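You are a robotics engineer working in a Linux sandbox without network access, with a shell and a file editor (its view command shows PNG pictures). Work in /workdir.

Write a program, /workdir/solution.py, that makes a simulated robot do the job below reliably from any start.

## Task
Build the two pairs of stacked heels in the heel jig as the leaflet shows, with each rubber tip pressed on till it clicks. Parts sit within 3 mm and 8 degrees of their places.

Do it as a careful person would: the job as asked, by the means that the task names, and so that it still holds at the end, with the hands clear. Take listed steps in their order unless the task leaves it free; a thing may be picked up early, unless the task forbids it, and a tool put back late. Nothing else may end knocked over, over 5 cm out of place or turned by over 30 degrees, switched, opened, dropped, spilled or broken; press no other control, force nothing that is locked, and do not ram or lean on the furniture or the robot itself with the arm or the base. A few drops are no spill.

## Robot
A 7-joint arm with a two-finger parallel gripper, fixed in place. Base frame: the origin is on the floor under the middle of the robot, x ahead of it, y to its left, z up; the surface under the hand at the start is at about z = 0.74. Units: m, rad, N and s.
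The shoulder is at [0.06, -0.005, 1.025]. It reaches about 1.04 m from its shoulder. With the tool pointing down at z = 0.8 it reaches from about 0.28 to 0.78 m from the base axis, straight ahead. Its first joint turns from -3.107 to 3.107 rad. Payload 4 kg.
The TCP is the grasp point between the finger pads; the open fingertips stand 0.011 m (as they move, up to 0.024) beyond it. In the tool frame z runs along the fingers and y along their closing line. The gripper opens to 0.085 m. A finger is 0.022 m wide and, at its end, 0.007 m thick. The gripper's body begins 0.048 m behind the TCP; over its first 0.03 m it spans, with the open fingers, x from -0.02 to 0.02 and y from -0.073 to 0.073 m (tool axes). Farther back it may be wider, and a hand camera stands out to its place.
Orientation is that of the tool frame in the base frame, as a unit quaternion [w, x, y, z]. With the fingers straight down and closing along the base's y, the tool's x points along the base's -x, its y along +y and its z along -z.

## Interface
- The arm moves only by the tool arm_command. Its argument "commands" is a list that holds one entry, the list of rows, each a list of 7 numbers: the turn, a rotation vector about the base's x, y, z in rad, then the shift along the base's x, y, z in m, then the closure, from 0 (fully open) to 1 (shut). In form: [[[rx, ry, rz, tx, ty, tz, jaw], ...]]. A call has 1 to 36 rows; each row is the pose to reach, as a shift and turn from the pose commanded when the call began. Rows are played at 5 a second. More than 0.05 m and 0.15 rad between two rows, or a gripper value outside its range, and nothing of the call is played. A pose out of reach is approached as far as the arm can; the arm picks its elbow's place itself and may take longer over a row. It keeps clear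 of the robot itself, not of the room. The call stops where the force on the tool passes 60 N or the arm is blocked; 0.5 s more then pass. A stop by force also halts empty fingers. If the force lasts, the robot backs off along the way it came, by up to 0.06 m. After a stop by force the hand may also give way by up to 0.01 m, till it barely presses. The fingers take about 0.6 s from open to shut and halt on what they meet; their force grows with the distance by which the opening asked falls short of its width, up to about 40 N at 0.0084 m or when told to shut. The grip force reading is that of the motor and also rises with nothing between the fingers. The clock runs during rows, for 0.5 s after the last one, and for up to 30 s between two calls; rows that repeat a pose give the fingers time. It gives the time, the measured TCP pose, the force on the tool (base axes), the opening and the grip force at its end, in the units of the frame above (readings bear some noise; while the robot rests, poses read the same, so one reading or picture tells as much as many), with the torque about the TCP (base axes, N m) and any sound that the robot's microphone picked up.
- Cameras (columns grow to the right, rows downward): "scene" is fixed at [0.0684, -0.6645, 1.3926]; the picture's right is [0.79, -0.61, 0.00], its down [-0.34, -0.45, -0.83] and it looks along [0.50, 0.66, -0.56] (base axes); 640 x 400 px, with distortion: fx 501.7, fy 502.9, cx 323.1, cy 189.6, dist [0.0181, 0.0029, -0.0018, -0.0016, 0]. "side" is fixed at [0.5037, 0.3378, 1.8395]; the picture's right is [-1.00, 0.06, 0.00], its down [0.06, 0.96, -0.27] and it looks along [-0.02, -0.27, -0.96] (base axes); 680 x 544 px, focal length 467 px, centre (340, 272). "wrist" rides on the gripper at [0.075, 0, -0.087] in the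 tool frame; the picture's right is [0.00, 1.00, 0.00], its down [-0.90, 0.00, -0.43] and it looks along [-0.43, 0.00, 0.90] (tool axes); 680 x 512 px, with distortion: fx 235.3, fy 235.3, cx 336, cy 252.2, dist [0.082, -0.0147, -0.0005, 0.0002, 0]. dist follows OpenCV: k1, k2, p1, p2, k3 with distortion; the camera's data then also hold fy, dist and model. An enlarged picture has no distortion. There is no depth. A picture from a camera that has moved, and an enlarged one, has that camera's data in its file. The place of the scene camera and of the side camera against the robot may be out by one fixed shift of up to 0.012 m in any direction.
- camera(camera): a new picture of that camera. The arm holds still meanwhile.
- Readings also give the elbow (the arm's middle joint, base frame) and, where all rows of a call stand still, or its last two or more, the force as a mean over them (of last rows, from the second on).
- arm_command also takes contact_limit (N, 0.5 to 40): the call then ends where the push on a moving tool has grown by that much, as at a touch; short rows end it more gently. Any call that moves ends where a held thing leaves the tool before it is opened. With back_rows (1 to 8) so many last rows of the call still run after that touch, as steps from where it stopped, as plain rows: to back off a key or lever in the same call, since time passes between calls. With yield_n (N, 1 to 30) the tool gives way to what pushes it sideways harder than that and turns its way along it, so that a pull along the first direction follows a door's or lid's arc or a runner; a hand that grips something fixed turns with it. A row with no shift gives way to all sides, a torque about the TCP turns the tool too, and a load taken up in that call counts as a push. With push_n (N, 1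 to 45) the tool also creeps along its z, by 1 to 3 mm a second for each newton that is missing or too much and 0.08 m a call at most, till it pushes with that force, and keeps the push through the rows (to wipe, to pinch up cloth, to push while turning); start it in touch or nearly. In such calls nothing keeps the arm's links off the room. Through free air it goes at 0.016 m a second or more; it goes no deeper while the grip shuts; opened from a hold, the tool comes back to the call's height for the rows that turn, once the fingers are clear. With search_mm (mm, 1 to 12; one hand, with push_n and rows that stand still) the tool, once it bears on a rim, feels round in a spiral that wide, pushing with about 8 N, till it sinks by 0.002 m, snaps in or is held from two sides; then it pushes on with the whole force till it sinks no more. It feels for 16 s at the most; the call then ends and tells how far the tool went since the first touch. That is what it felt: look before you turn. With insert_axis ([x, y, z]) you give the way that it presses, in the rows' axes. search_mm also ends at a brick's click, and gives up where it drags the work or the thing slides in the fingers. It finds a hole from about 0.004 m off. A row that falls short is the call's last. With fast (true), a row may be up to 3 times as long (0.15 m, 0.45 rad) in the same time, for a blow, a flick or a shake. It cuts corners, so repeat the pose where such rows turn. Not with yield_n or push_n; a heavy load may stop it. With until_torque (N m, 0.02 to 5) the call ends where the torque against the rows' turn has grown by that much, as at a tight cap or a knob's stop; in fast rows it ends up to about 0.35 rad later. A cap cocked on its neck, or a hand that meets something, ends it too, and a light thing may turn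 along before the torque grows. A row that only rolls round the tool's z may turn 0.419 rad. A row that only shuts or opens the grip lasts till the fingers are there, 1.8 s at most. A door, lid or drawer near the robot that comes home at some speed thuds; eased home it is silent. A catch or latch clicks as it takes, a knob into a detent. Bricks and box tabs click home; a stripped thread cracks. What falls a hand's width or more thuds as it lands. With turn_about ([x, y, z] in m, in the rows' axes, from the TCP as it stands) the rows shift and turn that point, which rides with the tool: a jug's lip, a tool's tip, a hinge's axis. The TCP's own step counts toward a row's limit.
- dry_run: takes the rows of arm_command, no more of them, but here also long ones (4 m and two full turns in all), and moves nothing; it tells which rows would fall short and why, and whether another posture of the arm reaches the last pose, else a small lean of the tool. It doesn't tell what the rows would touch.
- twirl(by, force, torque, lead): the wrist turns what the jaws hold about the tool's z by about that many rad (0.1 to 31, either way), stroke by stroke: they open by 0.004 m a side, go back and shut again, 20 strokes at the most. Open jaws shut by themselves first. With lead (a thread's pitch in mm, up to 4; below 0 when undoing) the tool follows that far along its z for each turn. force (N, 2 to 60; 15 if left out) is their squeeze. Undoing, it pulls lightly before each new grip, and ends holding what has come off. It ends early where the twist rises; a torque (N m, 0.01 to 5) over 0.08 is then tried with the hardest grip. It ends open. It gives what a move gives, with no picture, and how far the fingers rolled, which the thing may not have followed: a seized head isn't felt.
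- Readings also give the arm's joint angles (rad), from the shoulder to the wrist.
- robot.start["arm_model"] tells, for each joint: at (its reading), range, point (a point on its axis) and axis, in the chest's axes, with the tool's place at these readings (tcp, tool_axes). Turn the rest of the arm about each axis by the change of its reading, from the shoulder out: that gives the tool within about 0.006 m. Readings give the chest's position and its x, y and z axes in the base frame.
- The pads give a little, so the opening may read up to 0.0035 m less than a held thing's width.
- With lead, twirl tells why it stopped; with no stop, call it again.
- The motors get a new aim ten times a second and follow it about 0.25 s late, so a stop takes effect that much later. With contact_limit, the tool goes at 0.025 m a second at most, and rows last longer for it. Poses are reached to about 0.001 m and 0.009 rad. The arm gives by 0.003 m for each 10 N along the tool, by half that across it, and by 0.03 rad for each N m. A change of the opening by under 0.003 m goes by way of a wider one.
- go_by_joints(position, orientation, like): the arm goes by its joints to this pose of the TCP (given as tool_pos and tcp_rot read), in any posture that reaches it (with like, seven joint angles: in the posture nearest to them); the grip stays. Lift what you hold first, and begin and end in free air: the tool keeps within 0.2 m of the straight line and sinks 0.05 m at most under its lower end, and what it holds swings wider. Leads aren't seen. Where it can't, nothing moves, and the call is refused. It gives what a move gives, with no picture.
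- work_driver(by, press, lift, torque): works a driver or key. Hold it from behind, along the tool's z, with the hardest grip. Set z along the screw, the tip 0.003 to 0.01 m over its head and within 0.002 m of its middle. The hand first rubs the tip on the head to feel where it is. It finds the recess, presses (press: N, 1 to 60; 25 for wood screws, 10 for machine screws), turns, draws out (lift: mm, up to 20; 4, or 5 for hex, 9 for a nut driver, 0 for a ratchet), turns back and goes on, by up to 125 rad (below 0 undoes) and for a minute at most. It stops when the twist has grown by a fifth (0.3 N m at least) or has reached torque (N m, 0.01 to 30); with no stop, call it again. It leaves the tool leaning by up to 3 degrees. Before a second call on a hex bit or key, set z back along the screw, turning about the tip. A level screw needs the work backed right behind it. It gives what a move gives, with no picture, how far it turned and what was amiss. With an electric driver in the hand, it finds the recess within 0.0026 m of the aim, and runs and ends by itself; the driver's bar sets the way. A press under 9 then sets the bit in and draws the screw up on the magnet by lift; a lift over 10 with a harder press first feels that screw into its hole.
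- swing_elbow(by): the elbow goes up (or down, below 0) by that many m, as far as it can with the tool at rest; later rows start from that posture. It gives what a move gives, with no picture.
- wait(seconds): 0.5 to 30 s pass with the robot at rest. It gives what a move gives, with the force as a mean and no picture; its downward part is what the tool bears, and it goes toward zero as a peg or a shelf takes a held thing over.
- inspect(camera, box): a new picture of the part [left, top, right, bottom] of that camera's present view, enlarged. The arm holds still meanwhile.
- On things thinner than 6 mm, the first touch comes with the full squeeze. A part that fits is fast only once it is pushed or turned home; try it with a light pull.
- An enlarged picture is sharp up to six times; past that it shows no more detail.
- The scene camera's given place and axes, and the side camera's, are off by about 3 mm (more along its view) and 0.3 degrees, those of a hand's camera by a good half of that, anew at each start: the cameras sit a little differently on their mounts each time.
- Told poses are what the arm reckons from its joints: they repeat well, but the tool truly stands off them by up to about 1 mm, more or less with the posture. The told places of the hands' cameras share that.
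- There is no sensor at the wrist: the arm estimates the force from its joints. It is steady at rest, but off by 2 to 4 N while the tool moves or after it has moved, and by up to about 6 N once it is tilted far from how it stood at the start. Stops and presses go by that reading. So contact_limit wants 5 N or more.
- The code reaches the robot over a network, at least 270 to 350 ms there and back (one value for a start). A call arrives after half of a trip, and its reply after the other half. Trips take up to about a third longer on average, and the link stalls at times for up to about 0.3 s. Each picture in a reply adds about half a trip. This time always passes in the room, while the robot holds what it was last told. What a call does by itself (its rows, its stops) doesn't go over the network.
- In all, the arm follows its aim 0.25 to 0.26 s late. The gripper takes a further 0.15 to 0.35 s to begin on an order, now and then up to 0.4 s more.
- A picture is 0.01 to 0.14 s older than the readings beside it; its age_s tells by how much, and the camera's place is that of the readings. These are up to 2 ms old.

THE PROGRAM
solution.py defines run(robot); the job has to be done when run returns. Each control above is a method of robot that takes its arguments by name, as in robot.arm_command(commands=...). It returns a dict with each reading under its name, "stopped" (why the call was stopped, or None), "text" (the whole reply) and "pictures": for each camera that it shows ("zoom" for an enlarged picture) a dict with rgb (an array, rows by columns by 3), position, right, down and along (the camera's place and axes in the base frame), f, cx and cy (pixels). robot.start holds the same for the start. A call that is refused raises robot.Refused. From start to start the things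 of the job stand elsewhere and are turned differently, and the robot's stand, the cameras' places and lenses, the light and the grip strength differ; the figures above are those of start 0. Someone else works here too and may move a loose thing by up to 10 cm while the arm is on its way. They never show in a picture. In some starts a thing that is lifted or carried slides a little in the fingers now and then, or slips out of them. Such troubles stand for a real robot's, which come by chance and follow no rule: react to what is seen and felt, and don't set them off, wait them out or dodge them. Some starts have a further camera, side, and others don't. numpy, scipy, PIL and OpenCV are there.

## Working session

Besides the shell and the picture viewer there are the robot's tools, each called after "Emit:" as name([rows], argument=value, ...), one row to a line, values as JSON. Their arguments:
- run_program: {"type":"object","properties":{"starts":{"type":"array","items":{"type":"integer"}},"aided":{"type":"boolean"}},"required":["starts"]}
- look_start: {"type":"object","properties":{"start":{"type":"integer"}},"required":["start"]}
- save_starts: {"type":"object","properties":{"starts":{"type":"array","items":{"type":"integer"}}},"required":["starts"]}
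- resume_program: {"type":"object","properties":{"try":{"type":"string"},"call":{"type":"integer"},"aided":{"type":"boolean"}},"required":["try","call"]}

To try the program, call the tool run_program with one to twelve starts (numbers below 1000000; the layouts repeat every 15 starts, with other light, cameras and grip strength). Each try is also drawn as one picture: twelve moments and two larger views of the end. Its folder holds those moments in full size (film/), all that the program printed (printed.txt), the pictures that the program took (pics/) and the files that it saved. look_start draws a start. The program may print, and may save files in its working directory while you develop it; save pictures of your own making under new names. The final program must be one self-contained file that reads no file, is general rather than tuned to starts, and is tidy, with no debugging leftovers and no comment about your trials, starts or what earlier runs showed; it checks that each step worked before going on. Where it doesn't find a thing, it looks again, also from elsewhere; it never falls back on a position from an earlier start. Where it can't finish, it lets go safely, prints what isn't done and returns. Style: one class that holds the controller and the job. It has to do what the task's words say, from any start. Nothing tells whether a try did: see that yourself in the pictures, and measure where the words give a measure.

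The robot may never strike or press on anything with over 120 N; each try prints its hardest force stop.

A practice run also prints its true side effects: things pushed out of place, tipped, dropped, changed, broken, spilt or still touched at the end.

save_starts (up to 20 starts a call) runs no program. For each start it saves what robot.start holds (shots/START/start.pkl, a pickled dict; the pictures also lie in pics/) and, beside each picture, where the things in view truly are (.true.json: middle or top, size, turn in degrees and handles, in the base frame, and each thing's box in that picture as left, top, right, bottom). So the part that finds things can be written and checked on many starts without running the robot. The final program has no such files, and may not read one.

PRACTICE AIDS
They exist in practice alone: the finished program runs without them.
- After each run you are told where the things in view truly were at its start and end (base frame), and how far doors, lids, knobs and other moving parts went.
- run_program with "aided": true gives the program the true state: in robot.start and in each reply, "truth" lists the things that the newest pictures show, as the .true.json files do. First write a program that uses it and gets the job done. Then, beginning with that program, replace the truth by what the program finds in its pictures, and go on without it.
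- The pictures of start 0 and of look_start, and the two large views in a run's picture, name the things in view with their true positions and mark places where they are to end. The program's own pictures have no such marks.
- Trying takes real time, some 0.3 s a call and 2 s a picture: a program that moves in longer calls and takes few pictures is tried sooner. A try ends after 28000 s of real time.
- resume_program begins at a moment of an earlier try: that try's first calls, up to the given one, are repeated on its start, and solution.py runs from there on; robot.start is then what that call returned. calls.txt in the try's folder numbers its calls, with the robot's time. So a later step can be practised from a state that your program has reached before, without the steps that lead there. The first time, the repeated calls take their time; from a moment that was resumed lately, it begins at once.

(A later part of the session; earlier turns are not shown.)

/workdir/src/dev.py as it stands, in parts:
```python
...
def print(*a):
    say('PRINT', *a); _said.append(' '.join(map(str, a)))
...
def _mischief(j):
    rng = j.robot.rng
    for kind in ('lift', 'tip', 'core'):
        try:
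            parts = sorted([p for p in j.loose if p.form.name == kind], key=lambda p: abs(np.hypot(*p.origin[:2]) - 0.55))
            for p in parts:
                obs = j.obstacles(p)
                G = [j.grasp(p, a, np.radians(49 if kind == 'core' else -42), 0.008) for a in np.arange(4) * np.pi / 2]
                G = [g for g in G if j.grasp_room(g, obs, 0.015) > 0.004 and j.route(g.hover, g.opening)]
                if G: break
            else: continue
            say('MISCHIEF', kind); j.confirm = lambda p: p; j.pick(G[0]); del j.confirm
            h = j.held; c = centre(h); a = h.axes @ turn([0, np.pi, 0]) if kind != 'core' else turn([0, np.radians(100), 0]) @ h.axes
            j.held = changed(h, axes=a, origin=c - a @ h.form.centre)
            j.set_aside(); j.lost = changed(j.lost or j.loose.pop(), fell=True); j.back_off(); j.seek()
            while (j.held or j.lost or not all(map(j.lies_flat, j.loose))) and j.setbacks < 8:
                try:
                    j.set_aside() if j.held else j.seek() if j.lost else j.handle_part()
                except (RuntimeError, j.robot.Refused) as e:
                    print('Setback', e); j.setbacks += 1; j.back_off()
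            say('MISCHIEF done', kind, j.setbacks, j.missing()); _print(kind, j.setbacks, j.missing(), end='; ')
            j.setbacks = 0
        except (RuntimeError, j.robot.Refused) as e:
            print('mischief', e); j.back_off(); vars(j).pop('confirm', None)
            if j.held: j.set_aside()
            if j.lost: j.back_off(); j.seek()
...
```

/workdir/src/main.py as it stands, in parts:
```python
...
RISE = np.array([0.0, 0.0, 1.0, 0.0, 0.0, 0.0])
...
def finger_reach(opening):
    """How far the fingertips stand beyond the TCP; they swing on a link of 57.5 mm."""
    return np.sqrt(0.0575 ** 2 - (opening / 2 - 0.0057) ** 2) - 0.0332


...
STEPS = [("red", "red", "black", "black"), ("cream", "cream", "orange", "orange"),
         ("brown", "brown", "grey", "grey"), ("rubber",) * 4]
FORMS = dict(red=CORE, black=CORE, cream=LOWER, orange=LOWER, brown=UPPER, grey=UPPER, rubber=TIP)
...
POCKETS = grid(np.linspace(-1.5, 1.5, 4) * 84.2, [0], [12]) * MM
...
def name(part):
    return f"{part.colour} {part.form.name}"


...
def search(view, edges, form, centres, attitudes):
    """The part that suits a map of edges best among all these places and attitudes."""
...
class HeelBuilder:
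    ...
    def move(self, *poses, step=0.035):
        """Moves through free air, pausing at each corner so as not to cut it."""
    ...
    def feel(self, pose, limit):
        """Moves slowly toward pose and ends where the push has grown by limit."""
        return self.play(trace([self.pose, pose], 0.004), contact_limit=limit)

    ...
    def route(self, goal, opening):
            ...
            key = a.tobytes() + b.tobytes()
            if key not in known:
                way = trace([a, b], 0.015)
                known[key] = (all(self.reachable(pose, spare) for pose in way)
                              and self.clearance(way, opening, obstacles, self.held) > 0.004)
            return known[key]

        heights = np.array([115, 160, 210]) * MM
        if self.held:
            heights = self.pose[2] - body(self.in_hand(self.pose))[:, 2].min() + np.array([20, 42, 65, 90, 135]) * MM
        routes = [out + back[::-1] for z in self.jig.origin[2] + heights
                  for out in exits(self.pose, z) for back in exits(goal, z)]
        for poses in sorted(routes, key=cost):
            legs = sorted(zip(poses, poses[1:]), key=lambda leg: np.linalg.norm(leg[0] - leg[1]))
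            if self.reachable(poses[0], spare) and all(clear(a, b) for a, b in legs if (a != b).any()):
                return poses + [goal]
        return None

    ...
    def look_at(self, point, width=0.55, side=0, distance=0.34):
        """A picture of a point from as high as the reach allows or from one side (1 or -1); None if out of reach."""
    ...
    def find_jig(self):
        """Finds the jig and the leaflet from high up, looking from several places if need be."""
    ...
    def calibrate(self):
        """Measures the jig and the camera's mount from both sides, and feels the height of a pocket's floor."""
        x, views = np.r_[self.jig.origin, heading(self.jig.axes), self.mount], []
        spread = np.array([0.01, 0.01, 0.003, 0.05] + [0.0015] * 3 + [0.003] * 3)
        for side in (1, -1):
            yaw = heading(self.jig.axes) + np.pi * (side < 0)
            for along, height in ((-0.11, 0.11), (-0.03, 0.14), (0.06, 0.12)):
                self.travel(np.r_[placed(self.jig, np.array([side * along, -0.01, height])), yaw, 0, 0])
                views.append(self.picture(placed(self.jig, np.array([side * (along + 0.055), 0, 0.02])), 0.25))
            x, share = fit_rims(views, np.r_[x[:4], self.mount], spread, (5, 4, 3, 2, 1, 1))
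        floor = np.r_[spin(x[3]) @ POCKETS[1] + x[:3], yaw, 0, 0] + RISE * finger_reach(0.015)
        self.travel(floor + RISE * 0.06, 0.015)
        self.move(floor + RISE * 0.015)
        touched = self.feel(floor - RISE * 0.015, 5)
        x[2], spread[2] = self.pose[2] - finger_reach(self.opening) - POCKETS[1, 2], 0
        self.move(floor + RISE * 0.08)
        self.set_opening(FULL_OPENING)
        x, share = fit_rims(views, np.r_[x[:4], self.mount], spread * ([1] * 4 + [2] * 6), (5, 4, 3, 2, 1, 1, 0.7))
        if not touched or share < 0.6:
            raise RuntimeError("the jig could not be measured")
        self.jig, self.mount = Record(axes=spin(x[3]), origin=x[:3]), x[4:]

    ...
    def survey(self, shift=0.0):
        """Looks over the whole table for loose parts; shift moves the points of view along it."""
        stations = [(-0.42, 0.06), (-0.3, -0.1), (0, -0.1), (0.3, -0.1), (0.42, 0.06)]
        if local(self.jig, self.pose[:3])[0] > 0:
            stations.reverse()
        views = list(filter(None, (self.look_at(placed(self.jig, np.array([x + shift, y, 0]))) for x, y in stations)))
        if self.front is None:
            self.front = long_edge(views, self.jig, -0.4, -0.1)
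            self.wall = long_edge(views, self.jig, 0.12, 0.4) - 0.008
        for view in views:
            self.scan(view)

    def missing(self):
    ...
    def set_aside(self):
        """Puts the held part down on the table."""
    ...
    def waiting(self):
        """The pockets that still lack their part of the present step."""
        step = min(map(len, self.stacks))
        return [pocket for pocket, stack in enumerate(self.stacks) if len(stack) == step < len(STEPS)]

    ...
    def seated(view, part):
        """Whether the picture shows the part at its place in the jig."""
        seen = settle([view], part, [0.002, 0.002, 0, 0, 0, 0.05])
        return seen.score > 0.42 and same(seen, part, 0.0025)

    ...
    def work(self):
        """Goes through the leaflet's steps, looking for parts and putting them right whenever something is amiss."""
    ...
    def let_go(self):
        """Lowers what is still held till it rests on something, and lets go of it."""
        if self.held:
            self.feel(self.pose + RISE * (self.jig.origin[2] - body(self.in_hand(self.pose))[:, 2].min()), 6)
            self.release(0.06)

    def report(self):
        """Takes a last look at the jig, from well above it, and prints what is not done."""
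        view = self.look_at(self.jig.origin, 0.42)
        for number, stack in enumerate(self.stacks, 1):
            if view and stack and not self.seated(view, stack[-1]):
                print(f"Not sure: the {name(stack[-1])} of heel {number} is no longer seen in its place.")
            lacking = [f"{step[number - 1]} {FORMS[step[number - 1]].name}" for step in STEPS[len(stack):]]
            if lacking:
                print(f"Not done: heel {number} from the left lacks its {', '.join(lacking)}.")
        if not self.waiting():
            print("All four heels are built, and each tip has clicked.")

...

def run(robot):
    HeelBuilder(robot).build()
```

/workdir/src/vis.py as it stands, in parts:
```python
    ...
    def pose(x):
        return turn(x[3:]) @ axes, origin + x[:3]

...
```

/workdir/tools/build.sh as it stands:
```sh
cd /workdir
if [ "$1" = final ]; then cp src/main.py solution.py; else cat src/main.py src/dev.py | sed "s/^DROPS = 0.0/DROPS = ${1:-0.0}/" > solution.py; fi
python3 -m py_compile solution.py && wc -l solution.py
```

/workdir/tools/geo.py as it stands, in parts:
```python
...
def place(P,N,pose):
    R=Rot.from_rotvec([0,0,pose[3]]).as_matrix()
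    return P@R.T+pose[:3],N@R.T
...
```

View /workdir/runs/017_start108/film.png

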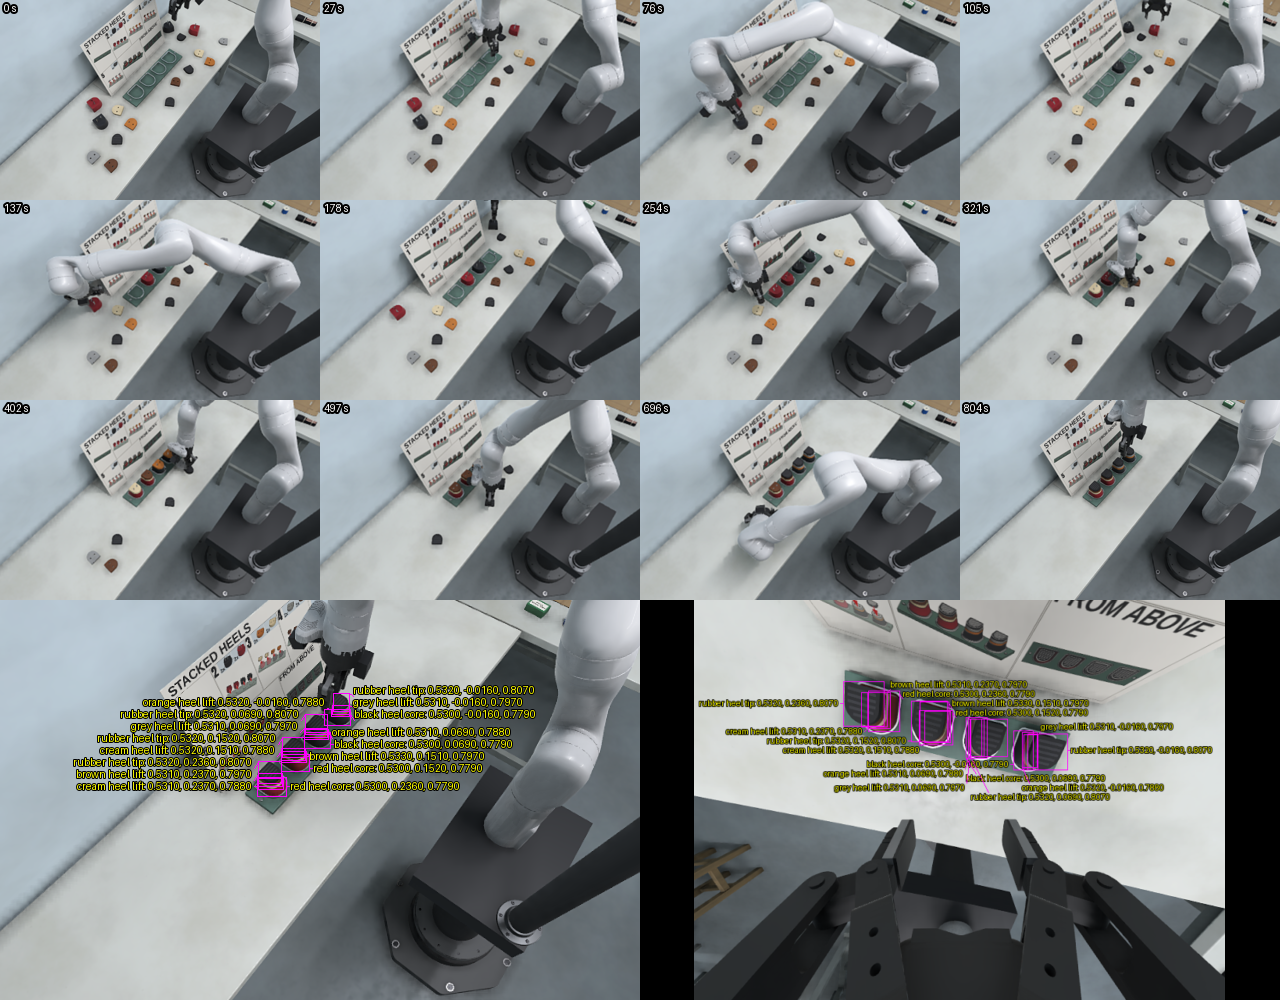

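```bash
cd /workdir; ls runs/017_start108 runs/017_start108/film; ls runs/017_start108/pics | head -5; ls runs/017_start108/pics | wc -l; cat runs/017_start108/printed.txt
```

```text
runs/017_start108:
calls.txt
film
film.png
pics
printed.txt
solution.py

runs/017_start108/film:
00_0s.png
01_27s.png
02_76s.png
03_105s.png
04_137s.png
05_178s.png
06_254s.png
07_321s.png
08_402s.png
09_497s.png
10_696s.png
11_804s.png
000_scene.json
000_scene.png
000_side.json
000_side.png
000_wrist.json
180
Setback: the red core is not where it was
Setback: the rubber tip slipped out of the fingers
Setback: the rubber tip slipped out of the fingers
All four heels are built, and each tip has clicked.
```

```bash
cd /workdir && python3 - <<'EOF'
p='src/main.py'; s=open(p).read()
def rep(a,b,n=1):
    global s
    assert s.count(a)==n,(s.count(a),a)
    s=s.replace(a,b)
rep('''        touched = self.feel(floor - RISE * 0.015, 5)
        x[2], spread[2] = self.pose[2] - finger_reach(self.opening) - POCKETS[1, 2], 0
        self.move(floor + RISE * 0.08)
''','''        if not self.feel(floor - RISE * 0.015, 5) or abs(self.pose[2] - floor[2]) > 0.007:
            raise RuntimeError("the pocket's floor was not felt where it was seen")
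        x[2], spread[2] = self.pose[2] - finger_reach(self.opening) - POCKETS[1, 2], 0
        self.move(floor + RISE * 0.08)
''')
rep("        if not touched or share < 0.6:","        if share < 0.6:")
rep('''                if self.held:
                    self.set_aside()
                elif self.lost or''','''                if self.front is None:
                    self.calibrate()
                    self.survey()
                elif self.held:
                    self.set_aside()
                elif self.lost or''')
old=s[s.index('    def report(self):'):s.index('def run(robot):')]
new='''    def last_look(self):
        """Draws the hand well clear and checks from there that the heels still stand."""
        view = self.look_at(self.jig.origin, 0.42)
        for number, stack in enumerate(self.stacks, 1):
            if view and stack and not self.seated(view, stack[-1]):
                print(f"Not sure: the {name(stack[-1])} of heel {number} is no longer seen in its place.")

    def report(self):
        for number, stack in enumerate(self.stacks, 1):
            lacking = [f"{step[number - 1]} {FORMS[step[number - 1]].name}" for step in STEPS[len(stack):]]
            if lacking:
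                print(f"Not done: heel {number} from the left lacks its {', '.join(lacking)}.")
        if not self.waiting():
            print("All four heels are built, and each tip has clicked.")

    def build(self):
        try:
            self.find_jig()
            self.work()
            self.let_go()
            self.last_look()
        except (RuntimeError, self.robot.Refused) as error:
            print("Stopped:", error)
        self.report()


'''
s=s.replace(old,new)
open(p,'w').write(s)
EOF
python3 - <<'EOF'
import glob,re,numpy as np
# felt versus seen floor height
out=[]
for f in sorted(glob.glob('/workdir/runs/01[1-6]_start*/log.txt'))+sorted(glob.glob('/workdir/runs/009_start*/log.txt')):
    L=open(f).read().split('\n')
    for i,l in enumerate(L):
        if "'contact_limit': 5" in l:
            z=lambda l: float(re.search(r" p \[.*?, .*?, (.*?)\]",l).group(1))
            out.append((z(l)-(z(L[i-1])-0.015))*1000); break
print(np.round(sorted(out),1))
EOF
```

```text
[-3.4 -3.2 -2.9 -2.8 -2.8 -2.7 -2.6 -1.9 -1.9 -1.7 -1.6 -1.4 -1.3 -1.3
 -1.1 -1.  -1.  -0.9 -0.7 -0.7 -0.4 -0.4 -0.3 -0.2 -0.1 -0.1  0.   0.1
  0.2  0.4  0.4  0.8  0.8  1.   1.   1.2  1.2  1.2  1.6  1.7  2.   2.3
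  2.4  2.6  2.8  2.8  2.9  3.2  3.6]
```

```bash
cd /workdir && sed -i 's/abs(self.pose\[2\] - floor\[2\]) > 0.007/abs(self.pose[2] - floor[2]) > 0.009/' src/main.py && sed -i 's/^    rng = j.robot.rng$/    j.calibrate(); j.survey()/' src/dev.py && cp src/main.py src/main_v6.py && sh tools/build.sh 0.3 && awk 'length>120' src/main.py
```

```text
1352 solution.py
```

Emit:
run_program(starts=[40,41,42,43,44,50,48,49,46], aided=true)

```text
start 40: the program ran to its end; ended at 1075 s after 450 calls; force stops 0; side effects: none; picture: runs/018_start40/film.png
truly, at the start (base frame, m): red heel core middle [0.63, 0.346, 0.767], turned 81.0 degrees; cream heel lift middle [0.783, 0.31, 0.744], turned -105.0 degrees; brown heel lift middle [0.696, -0.399, 0.744], turned 128.0 degrees; red heel core middle [0.45, -0.195, 0.767], turned -9.0 degrees; cream heel lift middle [0.452, -0.306, 0.744], turned -64.0 degrees; brown heel lift middle [0.56, 0.163, 0.744], turned -175.0 degrees; black heel core middle [0.711, -0.251, 0.767], turned 5.0 degrees; orange heel lift middle [0.484, 0.163, 0.744], turned -114.0 degrees; grey heel lift middle [0.529, -0.113, 0.744], turned 39.0 degrees; black heel core middle [0.579, 0.241, 0.767], turned -160.0 degrees; orange heel lift middle [0.562, -0.32, 0.744], turned -49.0 degrees; grey heel lift middle [0.504, 0.345, 0.744], turned -21.0 degrees; rubber heel tip middle [0.542, 0.425, 0.744], turned 178.0 degrees; rubber heel tip middle [0.459, 0.074, 0.744], turned 30.0 degrees; rubber heel tip middle [0.473, 0.254, 0.744], turned 101.0 degrees; rubber heel tip middle [0.506, -0.024, 0.744], turned 22.0 degrees
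truly, at the end (base frame, m): red heel core middle [0.63, 0.136, 0.779], turned -90.0 degrees; cream heel lift middle [0.631, 0.052, 0.788], turned -90.0 degrees; brown heel lift middle [0.632, 0.053, 0.797], turned -90.0 degrees; red heel core middle [0.63, 0.052, 0.779], turned -90.0 degrees; cream heel lift middle [0.632, 0.136, 0.788], turned -90.0 degrees; brown heel lift middle [0.632, 0.136, 0.797], turned -90.0 degrees; black heel core middle [0.63, -0.116, 0.779], turned -90.0 degrees; orange heel lift middle [0.631, -0.032, 0.788], turned -90.0 degrees; grey heel lift middle [0.632, -0.116, 0.797], turned -90.0 degrees; black heel core middle [0.63, -0.032, 0.779], turned -90.0 degrees; orange heel lift middle [0.632, -0.116, 0.788], turned -90.0 degrees; grey heel lift middle [0.632, -0.032, 0.797], turned -91.0 degrees; rubber heel tip middle [0.632, -0.116, 0.807], turned -89.0 degrees; rubber heel tip middle [0.632, 0.052, 0.807], turned -90.0 degrees; rubber heel tip middle [0.632, 0.136, 0.807], turned -90.0 degrees; rubber heel tip middle [0.632, -0.032, 0.807], turned -90.0 degrees
stacks [4, 4, 4, 4] drops 6 said 8 All four heels are built, and each tip has clicked

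start 41: the program ran to its end; ended at 1664 s after 633 calls; force stops 0; side effects: none; picture: runs/018_start41/film.png
truly, at the start (base frame, m): red heel core middle [0.654, 0.329, 0.767], turned 83.0 degrees; cream heel lift middle [0.555, 0.266, 0.744], turned -95.0 degrees; brown heel lift middle [0.528, -0.141, 0.744], turned 54.0 degrees; red heel core middle [0.736, -0.366, 0.767], turned -27.0 degrees; cream heel lift middle [0.633, -0.334, 0.744], turned 28.0 degrees; brown heel lift middle [0.619, 0.477, 0.744], turned -76.0 degrees; black heel core middle [0.634, -0.435, 0.767], turned -70.0 degrees; orange heel lift middle [0.493, 0.41, 0.744], turned 141.0 degrees; grey heel lift middle [0.793, -0.237, 0.744], turned 114.0 degrees; black heel core middle [0.572, 0.343, 0.767], turned 90.0 degrees; orange heel lift middle [0.514, -0.037, 0.744], turned 1.0 degrees; grey heel lift middle [0.765, 0.339, 0.744], turned 114.0 degrees; rubber heel tip middle [0.485, 0.222, 0.744], turned -113.0 degrees; rubber heel tip middle [0.502, -0.267, 0.744], turned -28.0 degrees; rubber heel tip middle [0.469, 0.11, 0.744], turned -30.0 degrees; rubber heel tip middle [0.589, -0.249, 0.744], turned -173.0 degrees
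truly, at the end (base frame, m): red heel core middle [0.63, 0.136, 0.779], turned -91.0 degrees; cream heel lift middle [0.631, 0.137, 0.788], turned -91.0 degrees; brown heel lift middle [0.633, 0.052, 0.797], turned -90.0 degrees; red heel core middle [0.63, 0.052, 0.779], turned -90.0 degrees; cream heel lift middle [0.632, 0.053, 0.788], turned -90.0 degrees; brown heel lift middle [0.632, 0.136, 0.797], turned -92.0 degrees; black heel core middle [0.63, -0.116, 0.779], turned -90.0 degrees; orange heel lift middle [0.632, -0.116, 0.788], turned -90.0 degrees; grey heel lift middle [0.632, -0.116, 0.797], turned -90.0 degrees; black heel core middle [0.63, -0.032, 0.779], turned -90.0 degrees; orange heel lift middle [0.632, -0.032, 0.788], turned -90.0 degrees; grey heel lift middle [0.632, -0.032, 0.797], turned -91.0 degrees; rubber heel tip middle [0.632, -0.032, 0.807], turned -90.0 degrees; rubber heel tip middle [0.633, 0.052, 0.807], turned -91.0 degrees; rubber heel tip middle [0.632, 0.136, 0.807], turned -90.0 degrees; rubber heel tip middle [0.633, -0.115, 0.807], turned -90.0 degrees
stacks [4, 4, 4, 4] drops 8 said 12 All four heels are built, and each tip has clicked

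start 42: the program ran to its end; ended at 982 s after 435 calls; force stops 0; side effects: none; picture: runs/018_start42/film.png
truly, at the start (base frame, m): red heel core middle [0.726, 0.297, 0.767], turned -85.0 degrees; cream heel lift middle [0.492, 0.463, 0.744], turned -73.0 degrees; brown heel lift middle [0.456, -0.318, 0.744], turned 179.0 degrees; red heel core middle [0.607, -0.245, 0.767], turned 91.0 degrees; cream heel lift middle [0.699, -0.308, 0.744], turned -139.0 degrees; brown heel lift middle [0.447, -0.089, 0.744], turned -101.0 degrees; black heel core middle [0.561, -0.408, 0.767], turned -57.0 degrees; orange heel lift middle [0.449, 0.228, 0.744], turned -33.0 degrees; grey heel lift middle [0.581, -0.325, 0.744], turned 63.0 degrees; black heel core middle [0.449, 0.321, 0.767], turned 93.0 degrees; orange heel lift middle [0.47, -0.179, 0.744], turned 171.0 degrees; grey heel lift middle [0.523, 0.318, 0.744], turned -100.0 degrees; rubber heel tip middle [0.577, 0.245, 0.744], turned -52.0 degrees; rubber heel tip middle [0.407, -0.005, 0.744], turned -9.0 degrees; rubber heel tip middle [0.46, 0.116, 0.744], turned -139.0 degrees; rubber heel tip middle [0.49, 0.032, 0.744], turned -134.0 degrees
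truly, at the end (base frame, m): red heel core middle [0.58, 0.136, 0.779], turned -90.0 degrees; cream heel lift middle [0.581, 0.136, 0.788], turned -89.0 degrees; brown heel lift middle [0.581, 0.136, 0.797], turned -90.0 degrees; red heel core middle [0.58, 0.053, 0.779], turned -90.0 degrees; cream heel lift middle [0.582, 0.053, 0.788], turned -90.0 degrees; brown heel lift middle [0.582, 0.053, 0.797], turned -90.0 degrees; black heel core middle [0.58, -0.115, 0.779], turned -90.0 degrees; orange heel lift middle [0.582, -0.032, 0.788], turned -90.0 degrees; grey heel lift middle [0.582, -0.115, 0.797], turned -90.0 degrees; black heel core middle [0.58, -0.032, 0.779], turned -90.0 degrees; orange heel lift middle [0.581, -0.116, 0.788], turned -90.0 degrees; grey heel lift middle [0.582, -0.031, 0.797], turned -89.0 degrees; rubber heel tip middle [0.582, -0.115, 0.807], turned -90.0 degrees; rubber heel tip middle [0.583, 0.053, 0.807], turned -90.0 degrees; rubber heel tip middle [0.582, 0.136, 0.807], turned -90.0 degrees; rubber heel tip middle [0.582, -0.032, 0.807], turned -90.0 degrees
stacks [4, 4, 4, 4] drops 5 said 7 All four heels are built, and each tip has clicked

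start 43: the program ran to its end; ended at 680 s after 347 calls; force stops 0; side effects: none; picture: runs/018_start43/film.png
truly, at the start (base frame, m): red heel core middle [0.555, 0.209, 0.767], turned -88.0 degrees; cream heel lift middle [0.505, 0.005, 0.744], turned -69.0 degrees; brown heel lift middle [0.437, -0.072, 0.744], turned -161.0 degrees; red heel core middle [0.666, -0.483, 0.767], turned -90.0 degrees; cream heel lift middle [0.462, -0.302, 0.744], turned 96.0 degrees; brown heel lift middle [0.631, 0.381, 0.744], turned -100.0 degrees; black heel core middle [0.545, -0.388, 0.767], turned -8.0 degrees; orange heel lift middle [0.426, 0.295, 0.744], turned 163.0 degrees; grey heel lift middle [0.715, -0.34, 0.744], turned 129.0 degrees; black heel core middle [0.503, 0.131, 0.767], turned 80.0 degrees; orange heel lift middle [0.438, -0.504, 0.744], turned -61.0 degrees; grey heel lift middle [0.625, 0.265, 0.744], turned -88.0 degrees; rubber heel tip middle [0.42, 0.106, 0.744], turned -105.0 degrees; rubber heel tip middle [0.401, 0.039, 0.744], turned -9.0 degrees; rubber heel tip middle [0.414, -0.23, 0.744], turned 171.0 degrees; rubber heel tip middle [0.484, -0.177, 0.744], turned 27.0 degrees
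truly, at the end (base frame, m): red heel core middle [0.531, 0.213, 0.767], turned -156.0 degrees; cream heel lift middle [0.505, 0.005, 0.744], turned -69.0 degrees; brown heel lift middle [0.437, -0.072, 0.744], turned -161.0 degrees; red heel core middle [0.666, -0.483, 0.767], turned -90.0 degrees; cream heel lift middle [0.462, -0.302, 0.744], turned 96.0 degrees; brown heel lift middle [0.631, 0.381, 0.744], turned -100.0 degrees; black heel core middle [0.545, -0.388, 0.767], turned -8.0 degrees; orange heel lift middle [0.426, 0.295, 0.744], turned 163.0 degrees; grey heel lift middle [0.715, -0.34, 0.744], turned 129.0 degrees; black heel core middle [0.58, -0.166, 0.779], turned -91.0 degrees; orange heel lift middle [0.438, -0.504, 0.744], turned -61.0 degrees; grey heel lift middle [0.625, 0.265, 0.744], turned -88.0 degrees; rubber heel tip middle [0.42, 0.106, 0.744], turned -105.0 degrees; rubber heel tip middle [0.401, 0.039, 0.744], turned -9.0 degrees; rubber heel tip middle [0.414, -0.23, 0.744], turned 171.0 degrees; rubber heel tip middle [0.484, -0.177, 0.744], turned 27.0 degrees
stacks [0, 0, 0, 1] drops 2 said 17 Not done: heel 4 from the left lacks its orange li

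start 44: the program ran to its end; ended at 860 s after 373 calls; force stops 0; side effects: none; picture: runs/018_start44/film.png
truly, at the start (base frame, m): red heel core middle [0.43, 0.19, 0.767], turned 47.0 degrees; cream heel lift middle [0.496, 0.283, 0.744], turned 90.0 degrees; brown heel lift middle [0.615, -0.277, 0.744], turned -162.0 degrees; red heel core middle [0.476, -0.242, 0.767], turned 28.0 degrees; cream heel lift middle [0.43, -0.364, 0.744], turned 40.0 degrees; brown heel lift middle [0.523, 0.196, 0.744], turned -143.0 degrees; black heel core middle [0.518, -0.347, 0.767], turned 166.0 degrees; orange heel lift middle [0.466, 0.066, 0.744], turned 109.0 degrees; grey heel lift middle [0.396, -0.1, 0.744], turned 136.0 degrees; black heel core middle [0.427, 0.394, 0.767], turned -139.0 degrees; orange heel lift middle [0.72, -0.306, 0.744], turned -112.0 degrees; grey heel lift middle [0.623, 0.173, 0.744], turned -47.0 degrees; rubber heel tip middle [0.624, 0.282, 0.744], turned -88.0 degrees; rubber heel tip middle [0.477, -0.147, 0.744], turned 156.0 degrees; rubber heel tip middle [0.478, -0.036, 0.744], turned -11.0 degrees; rubber heel tip middle [0.396, -0.019, 0.744], turned -154.0 degrees
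truly, at the end (base frame, m): red heel core middle [0.58, 0.086, 0.779], turned -90.0 degrees; cream heel lift middle [0.581, 0.086, 0.788], turned -90.0 degrees; brown heel lift middle [0.582, 0.002, 0.797], turned -90.0 degrees; red heel core middle [0.58, 0.002, 0.779], turned -90.0 degrees; cream heel lift middle [0.582, 0.002, 0.788], turned -90.0 degrees; brown heel lift middle [0.582, 0.087, 0.797], turned -90.0 degrees; black heel core middle [0.58, -0.166, 0.779], turned -90.0 degrees; orange heel lift middle [0.582, -0.082, 0.788], turned -90.0 degrees; grey heel lift middle [0.582, -0.082, 0.797], turned -90.0 degrees; black heel core middle [0.58, -0.082, 0.779], turned -90.0 degrees; orange heel lift middle [0.581, -0.166, 0.788], turned -91.0 degrees; grey heel lift middle [0.582, -0.166, 0.797], turned -91.0 degrees; rubber heel tip middle [0.582, 0.086, 0.807], turned -90.0 degrees; rubber heel tip middle [0.582, -0.166, 0.807], turned -90.0 degrees; rubber heel tip middle [0.583, 0.002, 0.807], turned -90.0 degrees; rubber heel tip middle [0.582, -0.082, 0.807], turned -90.0 degrees
stacks [4, 4, 4, 4] drops 4 said 6 All four heels are built, and each tip has clicked

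start 50: the program ran to its end; ended at 951 s after 399 calls; force stops 0; side effects: none; picture: runs/018_start50/film.png
truly, at the start (base frame, m): red heel core middle [0.591, 0.222, 0.767], turned 97.0 degrees; cream heel lift middle [0.389, 0.15, 0.744], turned 60.0 degrees; brown heel lift middle [0.559, -0.38, 0.744], turned -32.0 degrees; red heel core middle [0.564, -0.518, 0.767], turned 45.0 degrees; cream heel lift middle [0.399, -0.293, 0.744], turned 132.0 degrees; brown heel lift middle [0.483, 0.296, 0.744], turned -115.0 degrees; black heel core middle [0.507, -0.28, 0.767], turned -156.0 degrees; orange heel lift middle [0.385, 0.245, 0.744], turned -172.0 degrees; grey heel lift middle [0.474, -0.431, 0.744], turned -125.0 degrees; black heel core middle [0.499, 0.382, 0.767], turned 174.0 degrees; orange heel lift middle [0.399, -0.497, 0.744], turned -177.0 degrees; grey heel lift middle [0.416, 0.075, 0.744], turned -86.0 degrees; rubber heel tip middle [0.614, 0.352, 0.744], turned -54.0 degrees; rubber heel tip middle [0.328, -0.21, 0.744], turned -77.0 degrees; rubber heel tip middle [0.44, -0.082, 0.744], turned 35.0 degrees; rubber heel tip middle [0.427, -0.199, 0.744], turned -114.0 degrees
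truly, at the end (base frame, m): red heel core middle [0.53, 0.086, 0.779], turned -90.0 degrees; cream heel lift middle [0.532, 0.086, 0.788], turned -90.0 degrees; brown heel lift middle [0.532, 0.002, 0.797], turned -90.0 degrees; red heel core middle [0.53, 0.002, 0.779], turned -90.0 degrees; cream heel lift middle [0.532, 0.002, 0.788], turned -90.0 degrees; brown heel lift middle [0.532, 0.086, 0.797], turned -90.0 degrees; black heel core middle [0.53, -0.166, 0.779], turned -90.0 degrees; orange heel lift middle [0.531, -0.082, 0.788], turned -90.0 degrees; grey heel lift middle [0.532, -0.166, 0.797], turned -90.0 degrees; black heel core middle [0.53, -0.082, 0.779], turned -90.0 degrees; orange heel lift middle [0.531, -0.167, 0.788], turned -90.0 degrees; grey heel lift middle [0.532, -0.082, 0.797], turned -90.0 degrees; rubber heel tip middle [0.532, 0.086, 0.807], turned -90.0 degrees; rubber heel tip middle [0.532, 0.002, 0.807], turned -90.0 degrees; rubber heel tip middle [0.532, -0.082, 0.807], turned -90.0 degrees; rubber heel tip middle [0.532, -0.166, 0.807], turned -90.0 degrees
stacks [4, 4, 4, 4] drops 4 said 5 All four heels are built, and each tip has clicked

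start 48: the program ran to its end; ended at 1682 s after 633 calls; force stops 0; side effects: none; picture: runs/018_start48/film.png
truly, at the start (base frame, m): red heel core middle [0.641, 0.392, 0.767], turned -9.0 degrees; cream heel lift middle [0.546, 0.352, 0.744], turned 114.0 degrees; brown heel lift middle [0.428, 0.07, 0.744], turned 23.0 degrees; red heel core middle [0.542, -0.252, 0.767], turned 108.0 degrees; cream heel lift middle [0.437, -0.142, 0.744], turned 107.0 degrees; brown heel lift middle [0.4, 0.54, 0.744], turned -5.0 degrees; black heel core middle [0.664, -0.179, 0.767], turned 153.0 degrees; orange heel lift middle [0.454, 0.361, 0.744], turned 6.0 degrees; grey heel lift middle [0.378, -0.288, 0.744], turned 117.0 degrees; black heel core middle [0.555, 0.44, 0.767], turned -100.0 degrees; orange heel lift middle [0.359, -0.129, 0.744], turned -75.0 degrees; grey heel lift middle [0.483, 0.563, 0.744], turned 86.0 degrees; rubber heel tip middle [0.386, 0.175, 0.744], turned 31.0 degrees; rubber heel tip middle [0.416, -0.025, 0.744], turned -110.0 degrees; rubber heel tip middle [0.454, 0.451, 0.744], turned 38.0 degrees; rubber heel tip middle [0.571, -0.173, 0.744], turned -178.0 degrees
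truly, at the end (base frame, m): red heel core middle [0.53, 0.236, 0.779], turned -90.0 degrees; cream heel lift middle [0.532, 0.152, 0.788], turned -90.0 degrees; brown heel lift middle [0.532, 0.152, 0.797], turned -90.0 degrees; red heel core middle [0.53, 0.152, 0.779], turned -90.0 degrees; cream heel lift middle [0.532, 0.237, 0.788], turned -90.0 degrees; brown heel lift middle [0.533, 0.236, 0.797], turned -90.0 degrees; black heel core middle [0.53, -0.016, 0.779], turned -89.0 degrees; orange heel lift middle [0.532, 0.069, 0.788], turned -90.0 degrees; grey heel lift middle [0.531, 0.068, 0.797], turned -91.0 degrees; black heel core middle [0.53, 0.068, 0.779], turned -91.0 degrees; orange heel lift middle [0.532, -0.016, 0.788], turned -87.0 degrees; grey heel lift middle [0.532, -0.016, 0.797], turned -89.0 degrees; rubber heel tip middle [0.532, 0.152, 0.807], turned -90.0 degrees; rubber heel tip middle [0.532, -0.016, 0.807], turned -90.0 degrees; rubber heel tip middle [0.533, 0.236, 0.807], turned -90.0 degrees; rubber heel tip middle [0.532, 0.068, 0.807], turned -90.0 degrees
stacks [4, 4, 4, 4] drops 8 said 11 All four heels are built, and each tip has clicked

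start 49: the program ran to its end; ended at 771 s after 348 calls; force stops 0; side effects: none; picture: runs/018_start49/film.png
truly, at the start (base frame, m): red heel core middle [0.706, 0.222, 0.767], turned -159.0 degrees; cream heel lift middle [0.647, 0.335, 0.744], turned 126.0 degrees; brown heel lift middle [0.386, -0.161, 0.744], turned -44.0 degrees; red heel core middle [0.676, -0.363, 0.767], turned -111.0 degrees; cream heel lift middle [0.465, -0.251, 0.744], turned -100.0 degrees; brown heel lift middle [0.444, -0.013, 0.744], turned 7.0 degrees; black heel core middle [0.55, -0.352, 0.767], turned -78.0 degrees; orange heel lift middle [0.614, 0.201, 0.744], turned -151.0 degrees; grey heel lift middle [0.551, -0.459, 0.744], turned -46.0 degrees; black heel core middle [0.496, 0.247, 0.767], turned 32.0 degrees; orange heel lift middle [0.449, -0.334, 0.744], turned 3.0 degrees; grey heel lift middle [0.549, 0.406, 0.744], turned 88.0 degrees; rubber heel tip middle [0.441, 0.161, 0.744], turned 84.0 degrees; rubber heel tip middle [0.595, -0.264, 0.744], turned -64.0 degrees; rubber heel tip middle [0.481, -0.113, 0.744], turned 53.0 degrees; rubber heel tip middle [0.47, 0.089, 0.744], turned -38.0 degrees
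truly, at the end (base frame, m): red heel core middle [0.58, 0.086, 0.779], turned -90.0 degrees; cream heel lift middle [0.582, 0.086, 0.788], turned -90.0 degrees; brown heel lift middle [0.582, 0.086, 0.797], turned -90.0 degrees; red heel core middle [0.58, 0.002, 0.779], turned -90.0 degrees; cream heel lift middle [0.582, 0.002, 0.788], turned -91.0 degrees; brown heel lift middle [0.582, 0.001, 0.797], turned -90.0 degrees; black heel core middle [0.58, -0.166, 0.779], turned -90.0 degrees; orange heel lift middle [0.582, -0.081, 0.788], turned -90.0 degrees; grey heel lift middle [0.582, -0.166, 0.797], turned -90.0 degrees; black heel core middle [0.58, -0.081, 0.779], turned -91.0 degrees; orange heel lift middle [0.582, -0.166, 0.788], turned -90.0 degrees; grey heel lift middle [0.582, -0.081, 0.797], turned -91.0 degrees; rubber heel tip middle [0.582, 0.002, 0.807], turned -90.0 degrees; rubber heel tip middle [0.582, -0.166, 0.807], turned -90.0 degrees; rubber heel tip middle [0.582, -0.081, 0.807], turned -90.0 degrees; rubber heel tip middle [0.582, 0.086, 0.807], turned -90.0 degrees
stacks [4, 4, 4, 4] drops 2 said 3 All four heels are built, and each tip has clicked

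start 46: the program ran to its end; ended at 1028 s after 415 calls; force stops 0; side effects: none; picture: runs/018_start46/film.png
truly, at the start (base frame, m): red heel core middle [0.603, 0.311, 0.767], turned -84.0 degrees; cream heel lift middle [0.447, 0.27, 0.744], turned -136.0 degrees; brown heel lift middle [0.502, -0.162, 0.744], turned -2.0 degrees; red heel core middle [0.539, -0.247, 0.767], turned 87.0 degrees; cream heel lift middle [0.523, -0.382, 0.744], turned 180.0 degrees; brown heel lift middle [0.597, 0.398, 0.744], turned 55.0 degrees; black heel core middle [0.649, -0.256, 0.767], turned -55.0 degrees; orange heel lift middle [0.426, 0.473, 0.744], turned 162.0 degrees; grey heel lift middle [0.447, -0.32, 0.744], turned -5.0 degrees; black heel core middle [0.718, 0.403, 0.767], turned 131.0 degrees; orange heel lift middle [0.465, -0.074, 0.744], turned -73.0 degrees; grey heel lift middle [0.503, 0.351, 0.744], turned -89.0 degrees; rubber heel tip middle [0.519, 0.52, 0.744], turned -12.0 degrees; rubber heel tip middle [0.386, -0.07, 0.744], turned -51.0 degrees; rubber heel tip middle [0.436, 0.177, 0.744], turned -71.0 degrees; rubber heel tip middle [0.415, 0.01, 0.744], turned -124.0 degrees
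truly, at the end (base frame, m): red heel core middle [0.58, 0.186, 0.779], turned -90.0 degrees; cream heel lift middle [0.582, 0.186, 0.788], turned -90.0 degrees; brown heel lift middle [0.582, 0.102, 0.797], turned -90.0 degrees; red heel core middle [0.58, 0.102, 0.779], turned -90.0 degrees; cream heel lift middle [0.581, 0.102, 0.788], turned -90.0 degrees; brown heel lift middle [0.582, 0.187, 0.797], turned -90.0 degrees; black heel core middle [0.58, -0.066, 0.779], turned -90.0 degrees; orange heel lift middle [0.581, 0.018, 0.788], turned -89.0 degrees; grey heel lift middle [0.582, -0.066, 0.797], turned -91.0 degrees; black heel core middle [0.58, 0.018, 0.779], turned -89.0 degrees; orange heel lift middle [0.582, -0.066, 0.788], turned -89.0 degrees; grey heel lift middle [0.582, 0.018, 0.797], turned -90.0 degrees; rubber heel tip middle [0.582, 0.102, 0.807], turned -90.0 degrees; rubber heel tip middle [0.582, -0.066, 0.807], turned -90.0 degrees; rubber heel tip middle [0.583, 0.186, 0.807], turned -89.0 degrees; rubber heel tip middle [0.582, 0.018, 0.807], turned -90.0 degrees
stacks [4, 4, 4, 4] drops 6 said 7 All four heels are built, and each tip has clicked
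```

```bash
cd /workdir && grep -n "DROP\|PRINT\|take_in \[\|>> pick" runs/018_start43/log.txt | cut -c1-220 | head -80
```

```text
67:>> pick grasp[[black [0.5031 0.1315 0.7397] yaw 80.0 z [-0. -0.  1.] sc 0.74 sh 0.78 me 0.00] ang 0 tilt 0 m 0.008 w 0.0525 pose [ 0.5063  0.1309  0.7762  1.3958 -0.      0.    ]]
80:DROP black core near [ 0.581  -0.0866  0.807 ] jig frame [ 0.0428 -0.0034  0.0673]
82:PRINT Setback: the black core slipped out of the fingers
105:>> take_in [black [ 0.5869 -0.0825  0.7503] yaw -89.3 z [ 0.017 -0.021  1.   ] sc 0.83 sh 0.63 me 0.83]
115:>> pick grasp[[black [ 0.5869 -0.0825  0.7503] yaw -89.3 z [ 0.017 -0.021  1.   ] sc 0.83 sh 0.63 me 0.83] ang 0 tilt 0 m 0.008 w 0.0525 pose [ 0.5843 -0.0833  0.7868 -1.5586 -0.0169 -0.0212]]
129:>> take_in [black [ 0.5764 -0.2801  0.74  ] yaw -28.1 z [-0.004 -0.008  1.   ] sc 0.38 sh 0.43 me 0.83]
132:>> pick grasp[[black [ 0.5764 -0.2801  0.7397] yaw -28.1 z [0. 0. 1.] sc 0.38 sh 0.43 me 0.83] ang 0 tilt 0 m 0.008 w 0.0525 pose [ 0.5749 -0.283   0.7762 -0.4909  0.      0.    ]]
157:>> pick grasp[[red [0.5627 0.2116 0.7397] yaw -87.8 z [-0.  0.  1.] sc 0.82 sh 0.87 me 0.00] ang 180 tilt 0 m 0.008 w 0.0525 pose [ 0.5594  0.2114  0.7762  1.6088 -0.     -0.    ]]
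170:DROP red core near [0.5813 0.0826 0.8185] jig frame [-0.1264 -0.003   0.0788]
172:PRINT Setback: the red core slipped out of the fingers
195:>> take_in [red [0.5985 0.0869 0.7555] yaw -84.1 z [-0.182 -0.019  0.983] sc 0.86 sh 0.74 me 0.86]
205:>> pick grasp[[red [0.5985 0.0869 0.7555] yaw -84.1 z [-0.182 -0.019  0.983] sc 0.86 sh 0.74 me 0.86] ang 90 tilt 0 m 0.008 w 0.0505 pose [ 0.5971  0.0868  0.7928  0.1028 -0.0001  0.1837]]
219:>> take_in [red [0.5781 0.1977 0.7397] yaw -68.4 z [ 0. -0.  1.] sc 0.89 sh 0.82 me 0.86]
222:>> pick grasp[[red [0.5781 0.1977 0.7397] yaw -68.4 z [0. 0. 1.] sc 0.89 sh 0.82 me 0.86] ang 180 tilt 0 m 0.008 w 0.0525 pose [0.575  0.1965 0.7762 1.9471 0.     0.    ]]
260:PRINT Setback: the red core does not go into its place
268:>> take_in [red [0.561  0.2075 0.7399] yaw -156.3 z [-0.003  0.006  1.   ] sc 0.90 sh 0.94 me 0.00]
271:>> pick grasp[[red [0.561  0.2075 0.7397] yaw -156.3 z [0. 0. 1.] sc 0.90 sh 0.94 me 0.00] ang 180 tilt 0 m 0.008 w 0.0525 pose [0.5597 0.2104 0.7762 0.4141 0.     0.    ]]
309:PRINT Setback: the red core does not go into its place
317:>> take_in [red [0.5461 0.2074 0.7402] yaw -155.2 z [-0.006  0.013  1.   ] sc 0.88 sh 0.88 me 0.00]
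320:>> pick grasp[[red [0.5461 0.2074 0.7397] yaw -155.2 z [0. 0. 1.] sc 0.88 sh 0.88 me 0.00] ang 180 tilt 0 m 0.008 w 0.0525 pose [0.5447 0.2103 0.7762 0.4334 0.     0.    ]]
358:PRINT Setback: the red core does not go into its place
366:>> take_in [red [0.5009 0.1775 0.7398] yaw -157.1 z [-0.001  0.002  1.   ] sc 0.88 sh 0.86 me 0.00]
369:>> pick grasp[[red [0.5009 0.1775 0.7397] yaw -157.1 z [0. 0. 1.] sc 0.88 sh 0.86 me 0.00] ang 180 tilt 0 m 0.008 w 0.0525 pose [0.4996 0.1805 0.7762 0.3993 0.     0.    ]]
407:PRINT Setback: the red core does not go into its place
415:>> take_in [red [0.5311 0.1922 0.7405] yaw -156.4 z [-0.01   0.024  1.   ] sc 0.92 sh 0.88 me 0.00]
418:>> pick grasp[[red [0.5311 0.1922 0.7397] yaw -156.4 z [0. 0. 1.] sc 0.92 sh 0.88 me 0.00] ang 180 tilt 0 m 0.008 w 0.0525 pose [0.5298 0.1951 0.7762 0.4123 0.     0.    ]]
456:PRINT Setback: the red core does not go into its place
464:>> take_in [red [0.5461 0.2074 0.74  ] yaw -155.1 z [-0.004  0.008  1.   ] sc 0.92 sh 0.89 me 0.00]
467:>> pick grasp[[red [0.5461 0.2074 0.7397] yaw -155.1 z [0. 0. 1.] sc 0.92 sh 0.89 me 0.00] ang 180 tilt 0 m 0.008 w 0.0525 pose [0.5447 0.2104 0.7762 0.4351 0.     0.    ]]
505:PRINT Setback: the red core does not go into its place
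513:>> take_in [red [0.5608 0.1925 0.7398] yaw -158.3 z [ 0.001 -0.003  1.   ] sc 0.91 sh 0.89 me 0.00]
516:>> pick grasp[[red [0.5608 0.1925 0.7397] yaw -158.3 z [0. 0. 1.] sc 0.91 sh 0.89 me 0.00] ang 180 tilt 0 m 0.008 w 0.0525 pose [0.5596 0.1956 0.7762 0.3784 0.     0.    ]]
554:PRINT Setback: the red core does not go into its place
562:>> take_in [red [0.4859 0.1775 0.7398] yaw -156.6 z [-0.001  0.002  1.   ] sc 0.91 sh 0.84 me 0.00]
565:>> pick grasp[[red [0.4859 0.1775 0.7397] yaw -156.6 z [0. 0. 1.] sc 0.91 sh 0.84 me 0.00] ang 180 tilt 0 m 0.0045 w 0.0525 pose [0.4847 0.1805 0.7762 0.409  0.     0.    ]]
603:PRINT Setback: the red core does not go into its place
611:>> take_in [red [0.5609 0.1924 0.74  ] yaw -157.7 z [-0.003  0.007  1.   ] sc 0.91 sh 0.87 me 0.00]
614:>> pick grasp[[red [0.5609 0.1924 0.7397] yaw -157.7 z [0. 0. 1.] sc 0.91 sh 0.87 me 0.00] ang 180 tilt 0 m 0.008 w 0.0525 pose [0.5597 0.1954 0.7762 0.3885 0.     0.    ]]
652:PRINT Setback: the red core does not go into its place
660:>> take_in [red [0.5311 0.2074 0.7401] yaw -154.8 z [-0.006  0.012  1.   ] sc 0.90 sh 0.82 me 0.00]
663:>> pick grasp[[red [0.5311 0.2074 0.7397] yaw -154.8 z [0. 0. 1.] sc 0.90 sh 0.82 me 0.00] ang 180 tilt 0 m 0.008 w 0.0525 pose [0.5297 0.2103 0.7762 0.4401 0.     0.    ]]
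670:PRINT Setback: the red core is not where it was
677:PRINT Not sure: the black core of heel 4 is no longer seen in its place.
678:PRINT Not done: heel 1 from the left lacks its red core, cream lift, brown lift, rubber tip.
679:PRINT Not done: heel 2 from the left lacks its red core, cream lift, brown lift, rubber tip.
680:PRINT Not done: heel 3 from the left lacks its black core, orange lift, grey lift, rubber tip.
681:PRINT Not done: heel 4 from the left lacks its orange lift, grey lift, rubber tip.
```

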